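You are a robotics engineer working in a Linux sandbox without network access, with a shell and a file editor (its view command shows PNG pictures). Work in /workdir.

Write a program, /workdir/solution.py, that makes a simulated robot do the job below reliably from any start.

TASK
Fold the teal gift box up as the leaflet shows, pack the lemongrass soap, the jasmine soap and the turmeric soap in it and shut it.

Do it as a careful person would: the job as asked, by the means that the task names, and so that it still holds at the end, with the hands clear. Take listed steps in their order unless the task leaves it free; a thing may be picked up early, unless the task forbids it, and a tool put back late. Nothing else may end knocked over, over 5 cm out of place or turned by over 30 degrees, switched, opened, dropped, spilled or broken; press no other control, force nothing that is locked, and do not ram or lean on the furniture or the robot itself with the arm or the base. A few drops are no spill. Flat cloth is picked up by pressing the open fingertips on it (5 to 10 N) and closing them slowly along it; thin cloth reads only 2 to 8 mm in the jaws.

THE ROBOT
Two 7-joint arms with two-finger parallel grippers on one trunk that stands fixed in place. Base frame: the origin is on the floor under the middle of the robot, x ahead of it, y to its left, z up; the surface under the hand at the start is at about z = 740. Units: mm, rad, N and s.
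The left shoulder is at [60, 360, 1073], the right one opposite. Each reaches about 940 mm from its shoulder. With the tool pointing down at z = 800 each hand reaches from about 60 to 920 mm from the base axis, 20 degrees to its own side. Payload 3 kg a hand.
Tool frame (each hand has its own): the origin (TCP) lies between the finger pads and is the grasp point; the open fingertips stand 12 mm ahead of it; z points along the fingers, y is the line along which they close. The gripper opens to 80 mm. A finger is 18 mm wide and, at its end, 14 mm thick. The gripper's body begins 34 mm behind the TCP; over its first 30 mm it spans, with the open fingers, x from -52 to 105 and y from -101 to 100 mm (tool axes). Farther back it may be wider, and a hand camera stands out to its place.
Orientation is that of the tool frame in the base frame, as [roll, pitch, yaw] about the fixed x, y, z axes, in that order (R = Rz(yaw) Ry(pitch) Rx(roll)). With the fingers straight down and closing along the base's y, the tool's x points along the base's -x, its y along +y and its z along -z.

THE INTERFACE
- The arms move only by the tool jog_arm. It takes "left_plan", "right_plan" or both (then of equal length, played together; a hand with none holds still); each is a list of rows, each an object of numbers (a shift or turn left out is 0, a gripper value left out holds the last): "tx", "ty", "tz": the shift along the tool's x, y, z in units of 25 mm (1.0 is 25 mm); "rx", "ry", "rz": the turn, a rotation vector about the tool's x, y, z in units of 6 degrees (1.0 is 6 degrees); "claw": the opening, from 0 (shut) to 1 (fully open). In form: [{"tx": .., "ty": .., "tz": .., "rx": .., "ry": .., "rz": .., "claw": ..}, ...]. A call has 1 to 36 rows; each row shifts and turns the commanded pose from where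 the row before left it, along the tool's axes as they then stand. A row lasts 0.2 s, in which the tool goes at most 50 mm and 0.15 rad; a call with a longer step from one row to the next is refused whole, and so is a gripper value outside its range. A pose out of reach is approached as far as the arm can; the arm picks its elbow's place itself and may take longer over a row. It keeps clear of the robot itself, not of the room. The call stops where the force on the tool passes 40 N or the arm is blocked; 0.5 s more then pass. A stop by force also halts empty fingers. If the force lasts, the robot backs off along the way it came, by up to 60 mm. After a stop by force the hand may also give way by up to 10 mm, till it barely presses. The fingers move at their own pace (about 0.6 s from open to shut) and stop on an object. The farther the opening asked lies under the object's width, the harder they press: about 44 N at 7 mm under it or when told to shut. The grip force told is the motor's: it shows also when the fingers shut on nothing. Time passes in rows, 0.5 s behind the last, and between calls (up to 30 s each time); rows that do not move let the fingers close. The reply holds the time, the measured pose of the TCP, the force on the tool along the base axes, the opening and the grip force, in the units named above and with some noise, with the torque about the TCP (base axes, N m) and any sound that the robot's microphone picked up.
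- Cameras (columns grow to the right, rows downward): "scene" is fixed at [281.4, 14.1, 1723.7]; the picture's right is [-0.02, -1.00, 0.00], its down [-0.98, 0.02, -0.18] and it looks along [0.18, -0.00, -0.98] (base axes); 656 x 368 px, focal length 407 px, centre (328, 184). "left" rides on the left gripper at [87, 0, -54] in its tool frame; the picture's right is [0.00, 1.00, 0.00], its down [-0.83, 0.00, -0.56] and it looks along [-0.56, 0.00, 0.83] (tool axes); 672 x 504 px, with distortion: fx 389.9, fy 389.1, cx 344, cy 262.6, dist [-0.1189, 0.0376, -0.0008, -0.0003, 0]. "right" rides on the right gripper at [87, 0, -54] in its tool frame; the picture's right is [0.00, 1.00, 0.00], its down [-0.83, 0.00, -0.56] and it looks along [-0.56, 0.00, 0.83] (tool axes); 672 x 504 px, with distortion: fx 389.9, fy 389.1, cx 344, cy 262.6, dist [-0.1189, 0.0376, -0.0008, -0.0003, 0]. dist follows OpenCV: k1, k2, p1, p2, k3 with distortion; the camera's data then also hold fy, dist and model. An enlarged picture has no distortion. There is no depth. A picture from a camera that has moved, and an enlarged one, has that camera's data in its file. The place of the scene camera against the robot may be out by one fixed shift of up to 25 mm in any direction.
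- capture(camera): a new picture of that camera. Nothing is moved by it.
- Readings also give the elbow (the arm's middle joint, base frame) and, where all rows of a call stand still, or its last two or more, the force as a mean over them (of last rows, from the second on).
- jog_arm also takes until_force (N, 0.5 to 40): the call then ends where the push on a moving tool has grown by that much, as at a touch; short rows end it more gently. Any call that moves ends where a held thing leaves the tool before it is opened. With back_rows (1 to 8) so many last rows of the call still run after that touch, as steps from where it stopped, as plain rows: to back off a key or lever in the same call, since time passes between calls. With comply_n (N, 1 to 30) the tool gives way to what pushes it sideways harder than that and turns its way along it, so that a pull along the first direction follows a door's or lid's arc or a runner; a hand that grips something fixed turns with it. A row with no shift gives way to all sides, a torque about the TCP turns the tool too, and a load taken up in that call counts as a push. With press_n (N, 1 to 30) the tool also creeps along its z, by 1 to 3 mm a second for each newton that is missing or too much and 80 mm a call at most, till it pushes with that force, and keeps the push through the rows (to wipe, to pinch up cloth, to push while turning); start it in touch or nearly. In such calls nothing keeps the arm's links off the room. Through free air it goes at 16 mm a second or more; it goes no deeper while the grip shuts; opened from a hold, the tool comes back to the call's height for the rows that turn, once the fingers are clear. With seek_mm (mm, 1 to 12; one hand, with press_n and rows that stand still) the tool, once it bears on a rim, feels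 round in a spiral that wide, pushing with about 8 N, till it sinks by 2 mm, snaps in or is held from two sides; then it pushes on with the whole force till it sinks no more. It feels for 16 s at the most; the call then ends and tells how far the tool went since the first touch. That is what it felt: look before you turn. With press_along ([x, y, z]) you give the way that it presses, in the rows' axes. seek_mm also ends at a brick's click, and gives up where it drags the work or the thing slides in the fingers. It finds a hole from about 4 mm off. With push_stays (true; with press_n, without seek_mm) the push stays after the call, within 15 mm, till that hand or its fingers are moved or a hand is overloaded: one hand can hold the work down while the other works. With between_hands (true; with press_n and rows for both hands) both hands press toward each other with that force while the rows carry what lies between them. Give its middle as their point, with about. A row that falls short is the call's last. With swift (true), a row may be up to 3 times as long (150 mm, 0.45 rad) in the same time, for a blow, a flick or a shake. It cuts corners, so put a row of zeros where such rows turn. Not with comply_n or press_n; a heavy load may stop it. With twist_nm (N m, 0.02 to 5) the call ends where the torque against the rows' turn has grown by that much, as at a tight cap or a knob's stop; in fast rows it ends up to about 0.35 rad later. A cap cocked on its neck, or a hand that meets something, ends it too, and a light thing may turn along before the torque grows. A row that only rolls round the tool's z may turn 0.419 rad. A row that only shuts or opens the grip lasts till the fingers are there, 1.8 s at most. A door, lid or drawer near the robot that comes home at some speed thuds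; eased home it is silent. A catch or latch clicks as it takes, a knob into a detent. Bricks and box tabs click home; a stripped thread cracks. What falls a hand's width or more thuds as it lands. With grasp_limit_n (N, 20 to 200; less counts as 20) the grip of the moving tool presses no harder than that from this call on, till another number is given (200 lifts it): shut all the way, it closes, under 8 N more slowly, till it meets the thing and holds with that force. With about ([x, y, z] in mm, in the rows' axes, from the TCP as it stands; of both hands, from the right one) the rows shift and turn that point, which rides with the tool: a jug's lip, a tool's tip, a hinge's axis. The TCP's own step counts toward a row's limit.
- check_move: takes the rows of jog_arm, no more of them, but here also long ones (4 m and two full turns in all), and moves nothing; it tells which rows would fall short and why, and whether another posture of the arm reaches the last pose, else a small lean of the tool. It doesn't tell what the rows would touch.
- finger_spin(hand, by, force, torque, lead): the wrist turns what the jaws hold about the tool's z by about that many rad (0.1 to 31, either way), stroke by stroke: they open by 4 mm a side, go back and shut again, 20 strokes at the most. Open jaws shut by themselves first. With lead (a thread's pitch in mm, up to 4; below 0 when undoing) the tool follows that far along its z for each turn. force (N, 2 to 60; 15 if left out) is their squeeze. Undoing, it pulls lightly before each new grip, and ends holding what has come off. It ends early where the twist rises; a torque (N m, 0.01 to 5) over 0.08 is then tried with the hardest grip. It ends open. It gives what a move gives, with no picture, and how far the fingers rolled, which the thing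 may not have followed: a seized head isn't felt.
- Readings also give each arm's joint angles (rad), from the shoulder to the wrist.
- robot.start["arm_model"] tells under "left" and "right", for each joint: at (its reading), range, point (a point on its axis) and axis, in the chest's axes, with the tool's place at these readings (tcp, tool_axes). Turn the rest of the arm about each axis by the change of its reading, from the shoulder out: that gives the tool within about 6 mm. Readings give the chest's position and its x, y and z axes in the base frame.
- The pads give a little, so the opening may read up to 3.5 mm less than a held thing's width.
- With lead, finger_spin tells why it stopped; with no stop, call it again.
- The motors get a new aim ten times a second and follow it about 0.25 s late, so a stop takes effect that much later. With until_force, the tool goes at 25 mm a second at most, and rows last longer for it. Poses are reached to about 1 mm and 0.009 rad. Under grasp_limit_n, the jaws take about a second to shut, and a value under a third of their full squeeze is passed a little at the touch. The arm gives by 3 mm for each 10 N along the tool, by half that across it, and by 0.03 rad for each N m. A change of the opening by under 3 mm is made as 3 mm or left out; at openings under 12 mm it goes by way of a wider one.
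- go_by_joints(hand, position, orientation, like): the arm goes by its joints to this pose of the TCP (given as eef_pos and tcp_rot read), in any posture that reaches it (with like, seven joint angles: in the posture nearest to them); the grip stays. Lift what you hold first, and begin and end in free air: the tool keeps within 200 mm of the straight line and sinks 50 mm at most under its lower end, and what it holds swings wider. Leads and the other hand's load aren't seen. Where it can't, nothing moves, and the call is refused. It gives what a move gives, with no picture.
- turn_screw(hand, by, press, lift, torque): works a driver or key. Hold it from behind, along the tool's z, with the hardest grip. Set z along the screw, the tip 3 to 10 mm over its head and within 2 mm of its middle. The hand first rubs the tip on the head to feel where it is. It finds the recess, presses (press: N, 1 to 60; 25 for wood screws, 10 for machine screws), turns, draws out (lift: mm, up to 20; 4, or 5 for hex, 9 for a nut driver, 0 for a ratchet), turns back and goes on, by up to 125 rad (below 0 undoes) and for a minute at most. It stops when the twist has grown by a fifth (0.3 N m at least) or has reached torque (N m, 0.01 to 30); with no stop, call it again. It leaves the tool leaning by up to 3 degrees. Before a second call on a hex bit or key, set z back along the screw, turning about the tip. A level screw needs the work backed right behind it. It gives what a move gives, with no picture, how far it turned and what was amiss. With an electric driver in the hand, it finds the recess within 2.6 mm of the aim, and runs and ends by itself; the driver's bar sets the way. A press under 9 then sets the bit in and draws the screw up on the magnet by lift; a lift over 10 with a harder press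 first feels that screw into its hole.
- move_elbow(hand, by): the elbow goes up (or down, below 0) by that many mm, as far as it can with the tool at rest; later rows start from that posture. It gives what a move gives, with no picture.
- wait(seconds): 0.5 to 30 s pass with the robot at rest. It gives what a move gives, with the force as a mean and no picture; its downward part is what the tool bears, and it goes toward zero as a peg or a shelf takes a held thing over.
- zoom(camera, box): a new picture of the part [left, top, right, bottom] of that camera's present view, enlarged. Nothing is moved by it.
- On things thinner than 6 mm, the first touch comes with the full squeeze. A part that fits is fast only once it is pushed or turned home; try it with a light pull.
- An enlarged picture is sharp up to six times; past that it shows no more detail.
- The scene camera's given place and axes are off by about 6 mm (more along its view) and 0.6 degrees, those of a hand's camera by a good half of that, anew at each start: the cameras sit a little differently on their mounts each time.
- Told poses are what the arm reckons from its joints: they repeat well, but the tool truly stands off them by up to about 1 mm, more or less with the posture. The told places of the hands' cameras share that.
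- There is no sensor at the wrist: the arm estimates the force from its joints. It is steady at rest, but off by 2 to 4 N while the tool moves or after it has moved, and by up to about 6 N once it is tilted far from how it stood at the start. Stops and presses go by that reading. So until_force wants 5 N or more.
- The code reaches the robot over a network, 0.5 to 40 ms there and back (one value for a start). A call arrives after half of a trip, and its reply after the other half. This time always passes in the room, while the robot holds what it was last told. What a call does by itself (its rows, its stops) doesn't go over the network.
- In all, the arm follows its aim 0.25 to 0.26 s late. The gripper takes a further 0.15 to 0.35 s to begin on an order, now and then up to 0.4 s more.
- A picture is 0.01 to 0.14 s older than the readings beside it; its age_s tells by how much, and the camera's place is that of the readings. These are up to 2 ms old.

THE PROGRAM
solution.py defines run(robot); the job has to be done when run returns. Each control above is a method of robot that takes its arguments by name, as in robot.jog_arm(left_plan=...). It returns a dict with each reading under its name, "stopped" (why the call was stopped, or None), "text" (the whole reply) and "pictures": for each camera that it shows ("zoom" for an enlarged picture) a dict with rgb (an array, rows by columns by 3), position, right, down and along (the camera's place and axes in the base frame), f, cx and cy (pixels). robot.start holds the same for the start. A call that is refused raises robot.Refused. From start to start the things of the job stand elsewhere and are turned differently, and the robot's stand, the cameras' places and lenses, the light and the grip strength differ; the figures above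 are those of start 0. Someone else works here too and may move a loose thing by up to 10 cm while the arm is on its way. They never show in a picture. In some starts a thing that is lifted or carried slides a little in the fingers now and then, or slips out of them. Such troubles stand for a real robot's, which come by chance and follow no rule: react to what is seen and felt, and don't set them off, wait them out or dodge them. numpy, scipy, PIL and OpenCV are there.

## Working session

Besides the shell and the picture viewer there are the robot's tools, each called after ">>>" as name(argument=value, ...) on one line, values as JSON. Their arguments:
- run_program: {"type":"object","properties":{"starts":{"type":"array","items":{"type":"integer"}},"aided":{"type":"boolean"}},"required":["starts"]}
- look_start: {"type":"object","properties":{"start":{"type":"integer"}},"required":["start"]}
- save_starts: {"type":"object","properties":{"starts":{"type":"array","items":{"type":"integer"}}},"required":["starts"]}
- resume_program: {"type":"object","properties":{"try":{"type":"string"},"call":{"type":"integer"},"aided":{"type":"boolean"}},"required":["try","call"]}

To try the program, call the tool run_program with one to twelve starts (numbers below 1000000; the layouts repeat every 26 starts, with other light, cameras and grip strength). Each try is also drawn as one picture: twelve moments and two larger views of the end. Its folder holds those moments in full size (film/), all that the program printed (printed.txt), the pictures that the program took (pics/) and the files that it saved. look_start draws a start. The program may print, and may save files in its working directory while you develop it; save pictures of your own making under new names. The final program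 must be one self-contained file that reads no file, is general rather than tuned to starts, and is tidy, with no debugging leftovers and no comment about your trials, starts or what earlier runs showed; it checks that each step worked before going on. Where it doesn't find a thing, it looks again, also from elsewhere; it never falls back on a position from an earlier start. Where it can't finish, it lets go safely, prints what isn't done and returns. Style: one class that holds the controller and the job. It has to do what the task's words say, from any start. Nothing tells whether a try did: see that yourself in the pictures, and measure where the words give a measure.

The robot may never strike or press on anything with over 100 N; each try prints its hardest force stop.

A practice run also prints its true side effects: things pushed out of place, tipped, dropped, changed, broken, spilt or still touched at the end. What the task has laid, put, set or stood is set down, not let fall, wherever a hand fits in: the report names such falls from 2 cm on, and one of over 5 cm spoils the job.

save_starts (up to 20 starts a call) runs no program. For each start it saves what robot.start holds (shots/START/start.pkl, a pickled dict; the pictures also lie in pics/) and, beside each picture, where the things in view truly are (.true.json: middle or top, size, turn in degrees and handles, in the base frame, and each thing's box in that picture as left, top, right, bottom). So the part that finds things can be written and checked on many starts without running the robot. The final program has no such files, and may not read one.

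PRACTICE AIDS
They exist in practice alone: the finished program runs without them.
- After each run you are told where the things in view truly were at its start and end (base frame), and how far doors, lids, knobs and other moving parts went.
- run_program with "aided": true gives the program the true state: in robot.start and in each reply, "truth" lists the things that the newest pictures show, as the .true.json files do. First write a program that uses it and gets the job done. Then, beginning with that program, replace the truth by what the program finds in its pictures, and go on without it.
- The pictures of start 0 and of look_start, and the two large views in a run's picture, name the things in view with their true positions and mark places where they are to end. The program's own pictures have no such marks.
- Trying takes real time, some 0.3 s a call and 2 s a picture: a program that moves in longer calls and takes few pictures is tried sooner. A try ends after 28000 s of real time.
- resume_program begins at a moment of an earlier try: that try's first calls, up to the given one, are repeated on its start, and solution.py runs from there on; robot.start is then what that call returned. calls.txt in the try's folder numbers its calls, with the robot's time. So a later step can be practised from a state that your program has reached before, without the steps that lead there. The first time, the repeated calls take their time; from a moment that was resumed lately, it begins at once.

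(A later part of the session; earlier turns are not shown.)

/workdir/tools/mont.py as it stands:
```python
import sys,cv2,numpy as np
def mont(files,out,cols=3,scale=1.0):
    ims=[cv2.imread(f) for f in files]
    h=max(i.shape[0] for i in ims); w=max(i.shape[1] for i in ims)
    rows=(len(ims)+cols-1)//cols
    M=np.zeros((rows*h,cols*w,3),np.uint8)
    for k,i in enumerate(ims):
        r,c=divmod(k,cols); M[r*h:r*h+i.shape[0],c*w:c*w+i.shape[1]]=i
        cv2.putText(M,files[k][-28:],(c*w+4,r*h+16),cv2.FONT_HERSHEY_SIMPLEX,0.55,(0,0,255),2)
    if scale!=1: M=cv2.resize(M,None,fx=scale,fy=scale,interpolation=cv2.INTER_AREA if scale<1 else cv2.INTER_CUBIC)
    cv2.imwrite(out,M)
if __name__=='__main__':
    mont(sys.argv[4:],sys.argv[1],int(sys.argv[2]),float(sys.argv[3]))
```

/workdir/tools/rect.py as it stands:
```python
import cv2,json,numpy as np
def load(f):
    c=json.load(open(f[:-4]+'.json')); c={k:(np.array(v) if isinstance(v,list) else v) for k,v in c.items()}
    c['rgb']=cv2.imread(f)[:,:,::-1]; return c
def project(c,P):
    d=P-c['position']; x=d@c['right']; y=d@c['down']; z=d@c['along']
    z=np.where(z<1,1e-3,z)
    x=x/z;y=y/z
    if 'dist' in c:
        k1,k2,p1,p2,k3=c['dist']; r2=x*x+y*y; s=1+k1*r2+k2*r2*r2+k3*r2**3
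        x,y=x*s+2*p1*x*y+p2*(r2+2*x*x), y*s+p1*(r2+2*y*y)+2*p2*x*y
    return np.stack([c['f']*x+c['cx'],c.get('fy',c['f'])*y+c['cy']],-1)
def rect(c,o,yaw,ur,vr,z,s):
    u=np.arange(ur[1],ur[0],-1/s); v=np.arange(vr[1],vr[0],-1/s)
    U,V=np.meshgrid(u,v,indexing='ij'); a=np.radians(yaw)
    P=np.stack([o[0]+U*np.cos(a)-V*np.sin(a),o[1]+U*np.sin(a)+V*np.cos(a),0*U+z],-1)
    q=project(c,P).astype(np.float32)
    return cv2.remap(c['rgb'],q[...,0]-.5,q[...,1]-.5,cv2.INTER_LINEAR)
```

View /workdir/v/ortho.png

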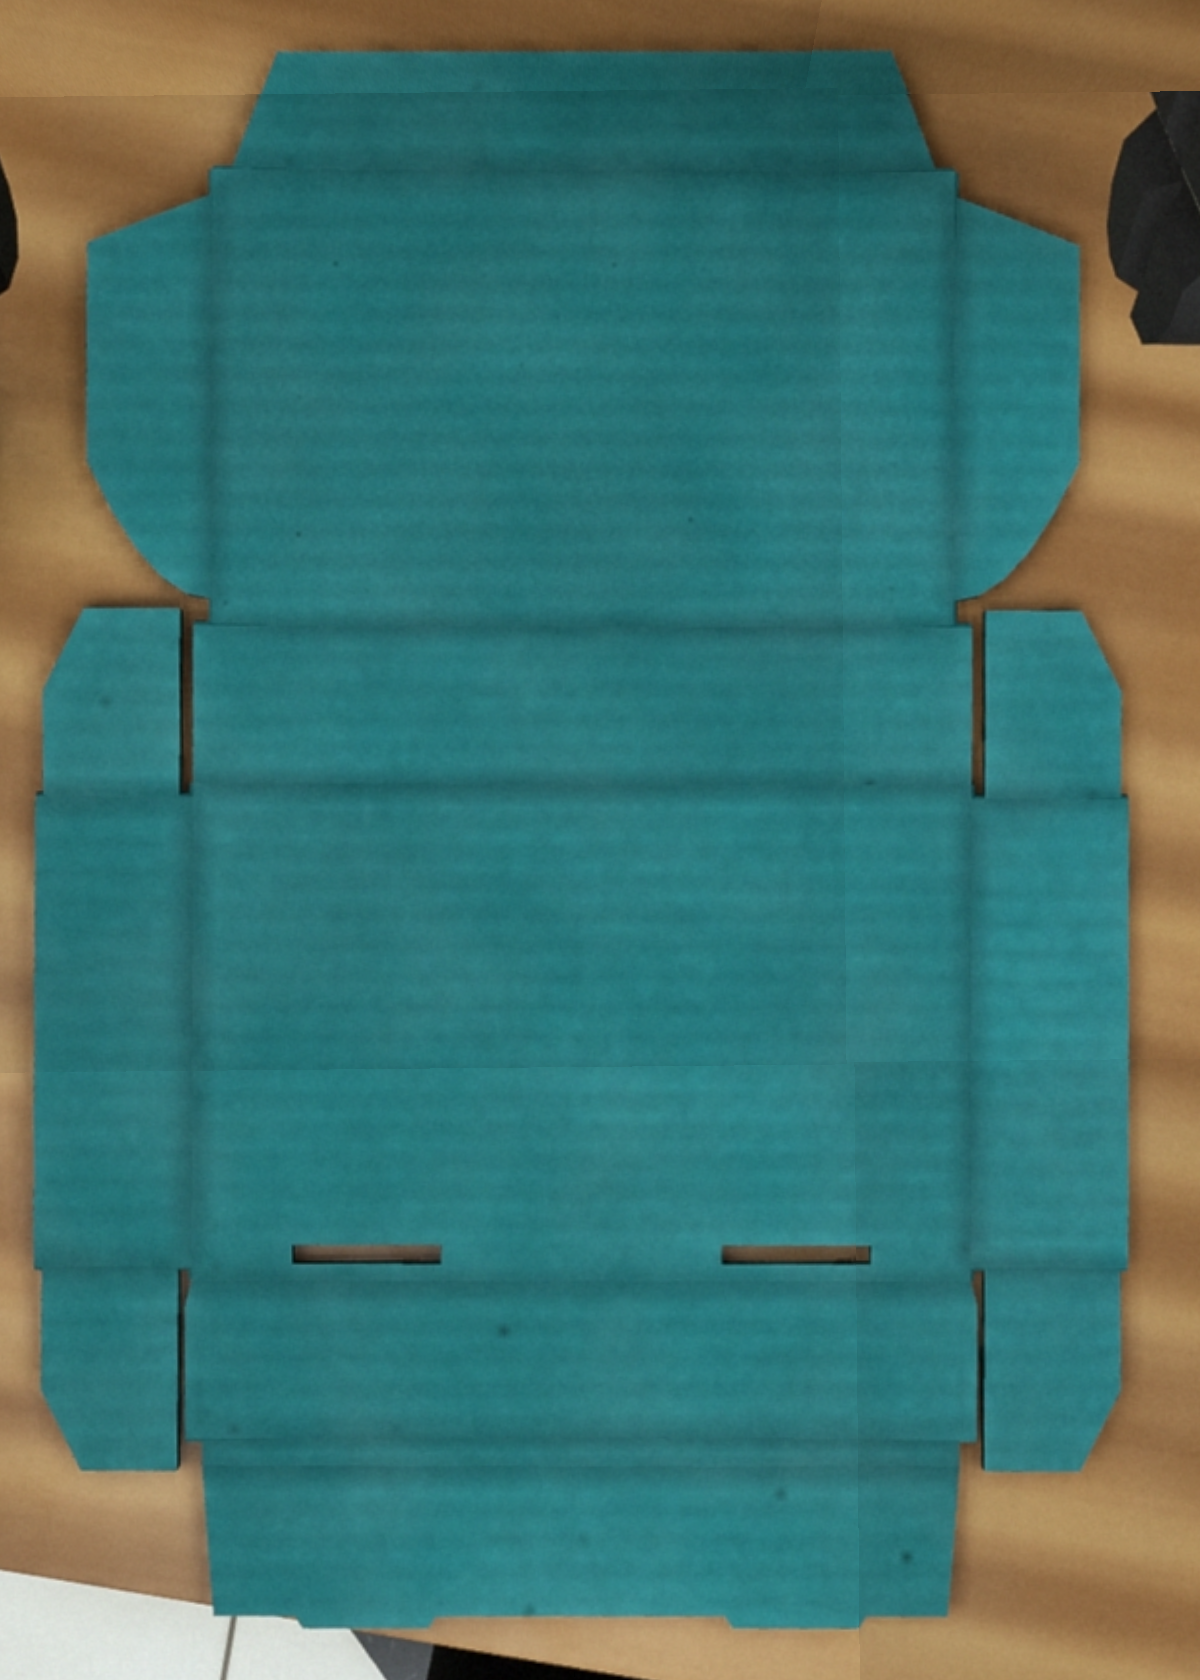

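```bash
cd /workdir; python3 - <<'EOF'
import sys; sys.path.insert(0,'tools')
from rect import *
ims=[]
for k in range(26):
    c=load(f'shots/{k}/pics/000_scene.png')
    im=rect(c,(0,0),0,(150,1000),(-620,620),740,0.25)[:,:,::-1].copy()
    for x in (300,500,700): cv2.line(im,(0,int((1000-x)/4)),(12,int((1000-x)/4)),(0,0,255),1)
    cv2.putText(im,str(k),(15,18),0,.6,(0,0,255),2); ims.append(im)
ims+= [0*ims[0]]*4
cv2.imwrite('v/m.png',np.vstack([np.hstack(ims[i:i+5]) for i in range(0,30,5)]))
EOF
```

```text
(no output)
```

View /workdir/v/m.png

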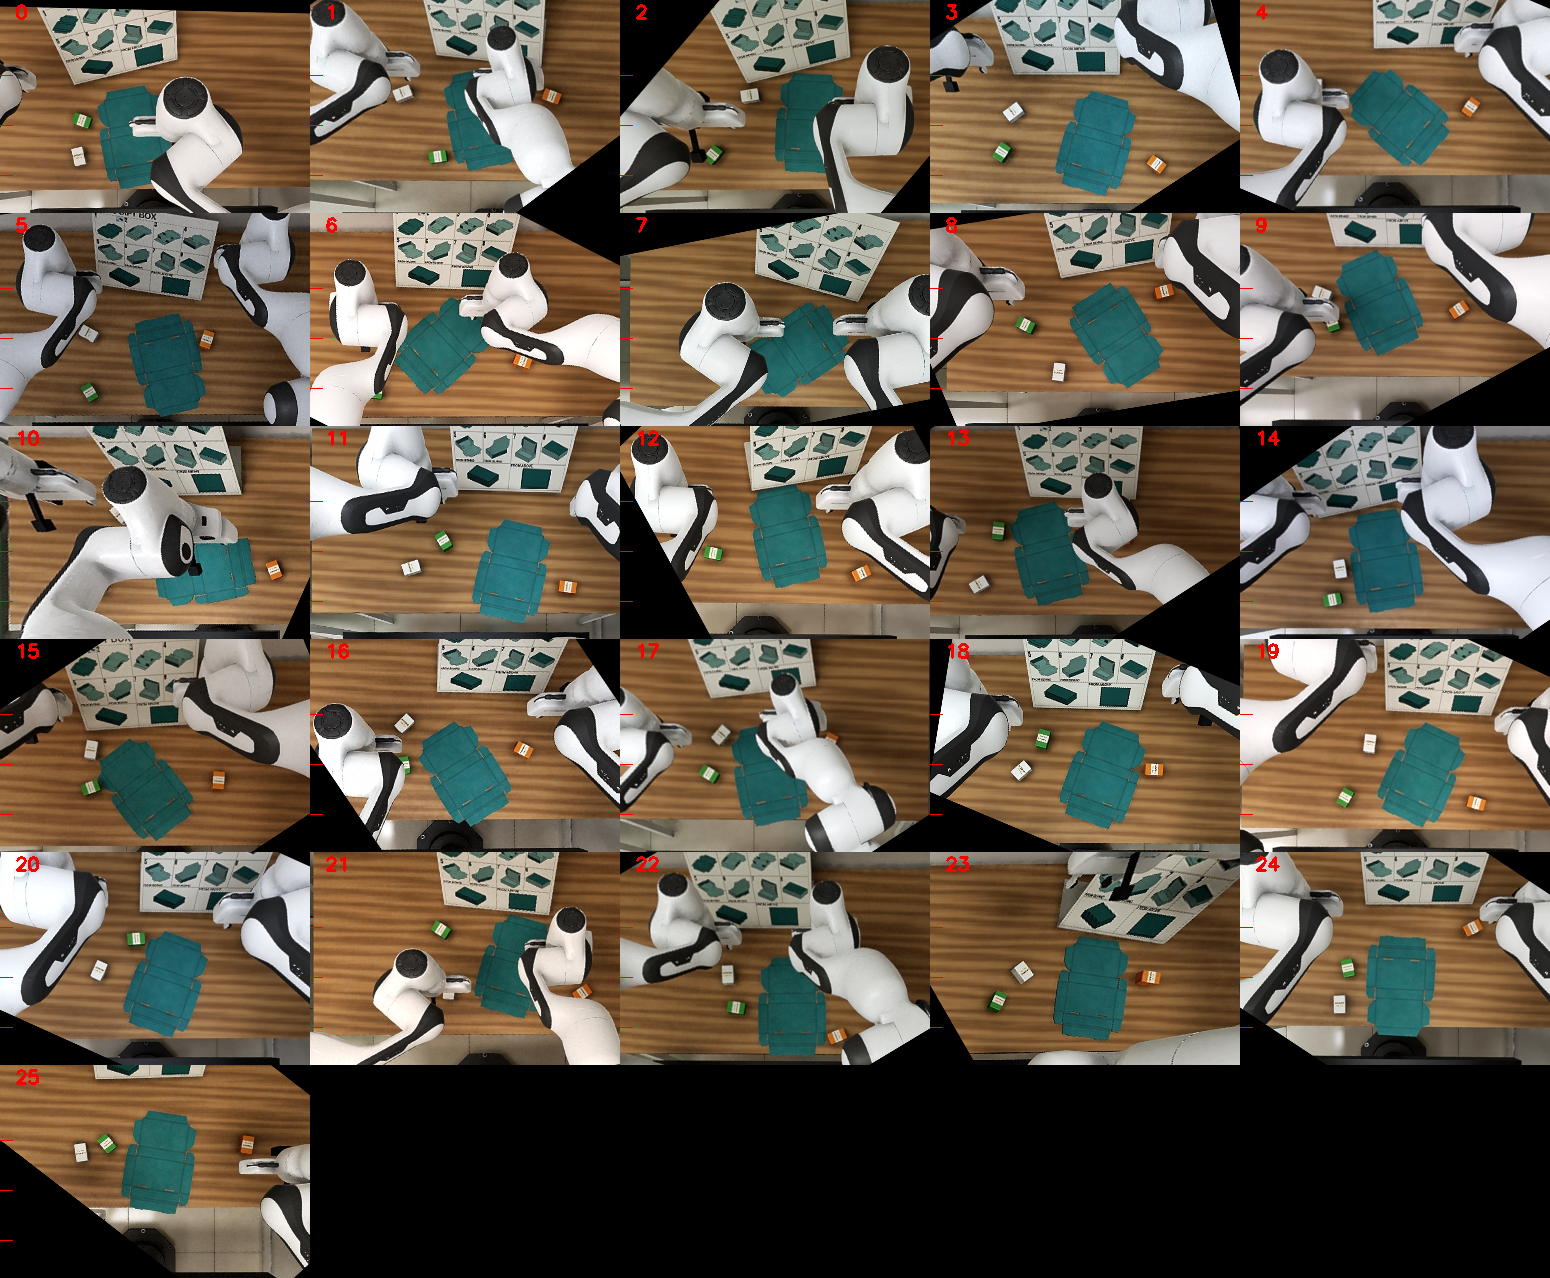

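```bash
cd /workdir; cat shots/3/pics/000_left.json; python3 - <<'EOF'
import pickle
s=pickle.load(open('shots/3/start.pkl','rb')); print({k:(v if k!='rgb' else v.shape) for k,v in s['pictures']['left'].items()}); print(s['arm_model']['left'].keys()); print(s['text'][-600:])
EOF
python3 tools/mont.py v/m.png 4 0.55 shots/{3,5,13,14,18,23,24,15}/pics/000_right.png
```

```text
{"position": [473.0, 314.3, 1050.0], "right": [-0.0007, 1.0, -0.001], "down": [0.8275, 0.0011, 0.5615], "along": [0.5615, -0.0005, -0.8275], "f": 389.9, "cx": 344.0, "cy": 262.6, "fy": 389.1, "dist": [-0.1189, 0.0376, -0.0008, -0.0003, 0], "model": "radial", "age_s": 0.051}{'position': array([ 473. ,  314.3, 1050. ]), 'right': array([-7.e-04,  1.e+00, -1.e-03]), 'down': array([0.8275, 0.0011, 0.5615]), 'along': array([ 5.615e-01, -5.000e-04, -8.275e-01]), 'f': 389.9, 'cx': 344.0, 'cy': 262.6, 'fy': 389.1, 'dist': array([-0.1189,  0.0376, -0.0008, -0.0003,  0.    ]), 'model': 'radial', 'age_s': 0.051, 'rgb': (504, 672, 3)}
dict_keys(['at', 'range', 'point', 'axis', 'slides', 'tcp', 'tool_axes'])
[0.0, 0.0, 0.0]
left_ft_torque: [0.0, 0.0, 0.0]
left_grip_width: 79.9
left_grasp_force: 0.0
left_joint angles: [0.068, -0.044, 0.023, 2.325, 0.002, 0.86, 0.091]
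left_elbow: [129.1, 352.9, 1392.2]
right_eef_pos: [586.7, -226.3, 1017.5]
right_tcp_rot: [3.141, 0.0, -3.141]
right_wrist_force: [0.0, 0.0, 0.0]
right_ft_torque: [0.0, 0.0, 0.0]
right_grip_width: 79.9
right_grasp_force: 0.0
right_joint angles: [0.162, 0.045, 0.087, 2.157, -0.005, 0.939, 0.253]
right_elbow: [153.9, -337.0, 1385.1]
chest position: [-0.2, -0.0, 1073.0]
chest axes: [[1.0, -0.0002, 0.0], [0.0002, 1.0, 0.0], [0.0, 0.0, 1.0]]
```

View /workdir/v/m.png

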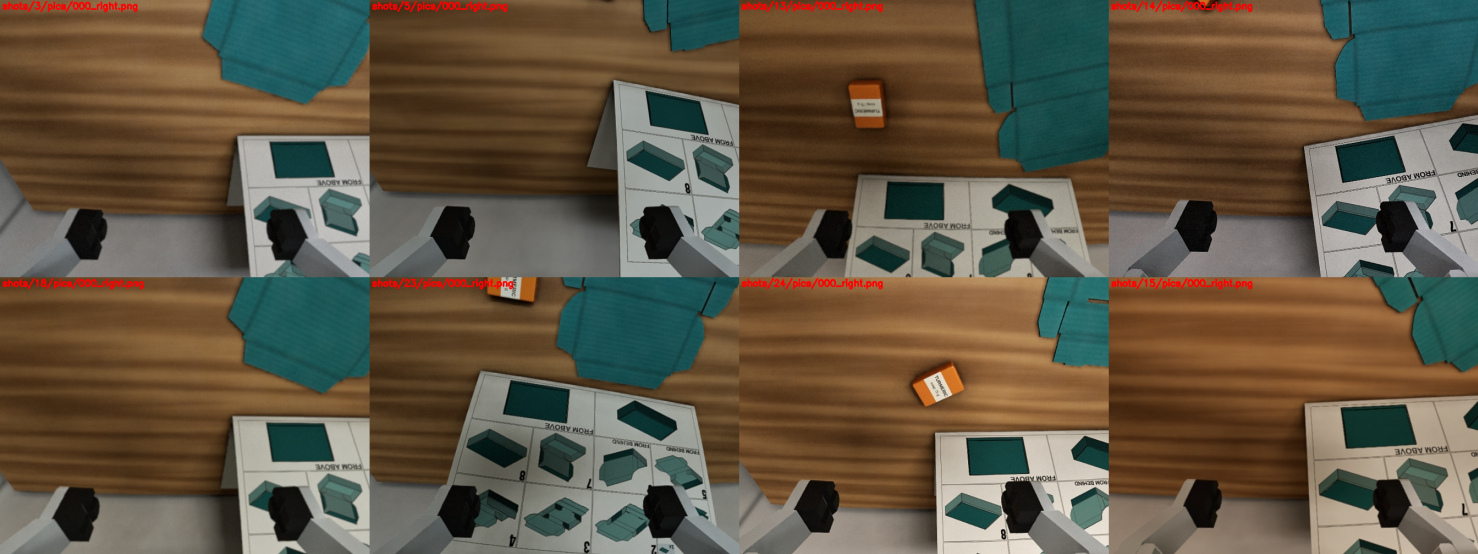

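```bash
cd /workdir; python3 - <<'EOF'
import sys,json; sys.path.insert(0,'tools')
from rect import *
S={}
for k in range(26):
  for cam in ('left','right'):
    c=load(f'shots/{k}/pics/000_{cam}.png'); im=cv2.GaussianBlur(c['rgb'].astype(np.float32),(0,0),1.2)
    T=json.load(open(f'shots/{k}/pics/000_{cam}.true.json'))['things']
    def at(p):
        q=project(c,np.array(p,float)); d=np.array(p)-c['position']
        if 5<q[0]<667 and 5<q[1]<360 and d@c['along']>.7*np.linalg.norm(d): return im[int(q[1]),int(q[0])]
    wood=im[:250].reshape(-1,3); w=wood[(wood[:,0]-wood[:,2])/wood.sum(1)>.1]
    if len(w)<5000: continue
    W=np.median(w,0); ch=w/w.sum(1,keepdims=True)
    S.setdefault('wood',[]).append(W)
    lr=np.log(w[:,0]/w[:,1]); lb=np.log((w[:,2]+1)/w[:,1])
    S.setdefault('woodspread',[]).append([*(np.percentile(lr,[2,97])-np.median(lr)),*(np.percentile(lb,[3,98])-np.median(lb))])
    for t in T:
        a=np.radians(t.get('yaw',0)); e=np.array([-np.sin(a),np.cos(a),0])
        if 'soap' in t['name'] and 'goal' not in t['name']:
            for n,s in (('',25),('',-25)):
                p=at(np.array(t['centre'])+e*s+[0,0,12])
                if p is not None: S.setdefault(t['name'],[]).append(np.r_[p,W])
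        if t['name']=='teal gift box lid':
            p=at(t['centre'])
            if p is not None: S.setdefault('teal',[]).append(np.r_[p,W])
    n=im[200:350].reshape(-1,3); n=n[(np.abs(n[:,0]-n[:,2])/n.sum(1)<.09)&(n.sum(1)>300)&(n[:,1]<n[:,0]*1.08)]
    if len(n)>3000: S.setdefault('neutral',[]).append(np.r_[np.median(n,0),W])
np.set_printoptions(precision=2,suppress=True)
print('woodspread',np.median(S.pop('woodspread'),0))
for n,v in S.items():
    v=np.array(v); f=lambda x:np.percentile(x,[0,10,50,90,100])
    print(n,len(v),'G',f(v[:,1]).round(),'ln r/g',f(np.log(v[:,0]/v[:,1])),'ln b/g',f(np.log(v[:,2]/v[:,1])))
    if v.shape[1]>3: print('     rel wood r/g',f(np.log(v[:,0]/v[:,1]*v[:,4]/v[:,3])),'b/g',f(np.log(v[:,2]/v[:,1]*v[:,4]/v[:,5])),'G',f(v[:,1]/v[:,4]))
EOF
```

```text
woodspread [-0.08  0.08 -0.12  0.1 ]
wood 52 G [ 56.  67.  91. 113. 127.] ln r/g [0.27 0.33 0.36 0.42 0.49] ln b/g [-0.72 -0.62 -0.54 -0.46 -0.38]
lemongrass soap 34 G [103. 117. 142. 157. 204.] ln r/g [-0.96 -0.93 -0.87 -0.79 -0.37] ln b/g [-1.21 -1.14 -1.04 -0.87 -0.39]
     rel wood r/g [-1.31 -1.29 -1.22 -1.12 -0.68] b/g [-0.64 -0.62 -0.52 -0.46  0.09] G [1.12 1.22 1.32 1.57 1.72]
neutral 42 G [137. 144. 170. 200. 223.] ln r/g [-0.03  0.    0.04  0.09  0.1 ] ln b/g [-0.16 -0.12 -0.08 -0.04 -0.02]
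     rel wood r/g [-0.37 -0.36 -0.32 -0.29 -0.27] b/g [0.34 0.4  0.44 0.51 0.53] G [1.16 1.6  1.86 2.16 2.41]
turmeric soap 33 G [ 50.  63.  94. 117. 126.] ln r/g [0.55 0.57 0.65 0.76 0.89] ln b/g [-1.55 -1.43 -1.24 -1.14 -1.1 ]
     rel wood r/g [0.13 0.24 0.29 0.35 0.4 ] b/g [-0.89 -0.84 -0.66 -0.59 -0.55] G [0.88 0.95 1.18 1.35 1.4 ]
teal 30 G [ 69.  74.  92. 117. 146.] ln r/g [-1.3  -1.26 -1.08 -1.02 -0.95] ln b/g [-0.1  -0.06 -0.01  0.05  0.08]
     rel wood r/g [-1.68 -1.63 -1.46 -1.38 -1.31] b/g [0.46 0.47 0.53 0.59 0.62] G [0.82 0.87 1.1  1.23 1.31]
jasmine soap 36 G [170. 192. 214. 233. 255.] ln r/g [-0.02 -0.02  0.03  0.05  0.06] ln b/g [-0.08 -0.07 -0.05 -0.    0.01]
     rel wood r/g [-0.39 -0.36 -0.34 -0.32 -0.29] b/g [0.39 0.44 0.48 0.52 0.53] G [1.71 1.93 2.11 2.32 2.46]
```

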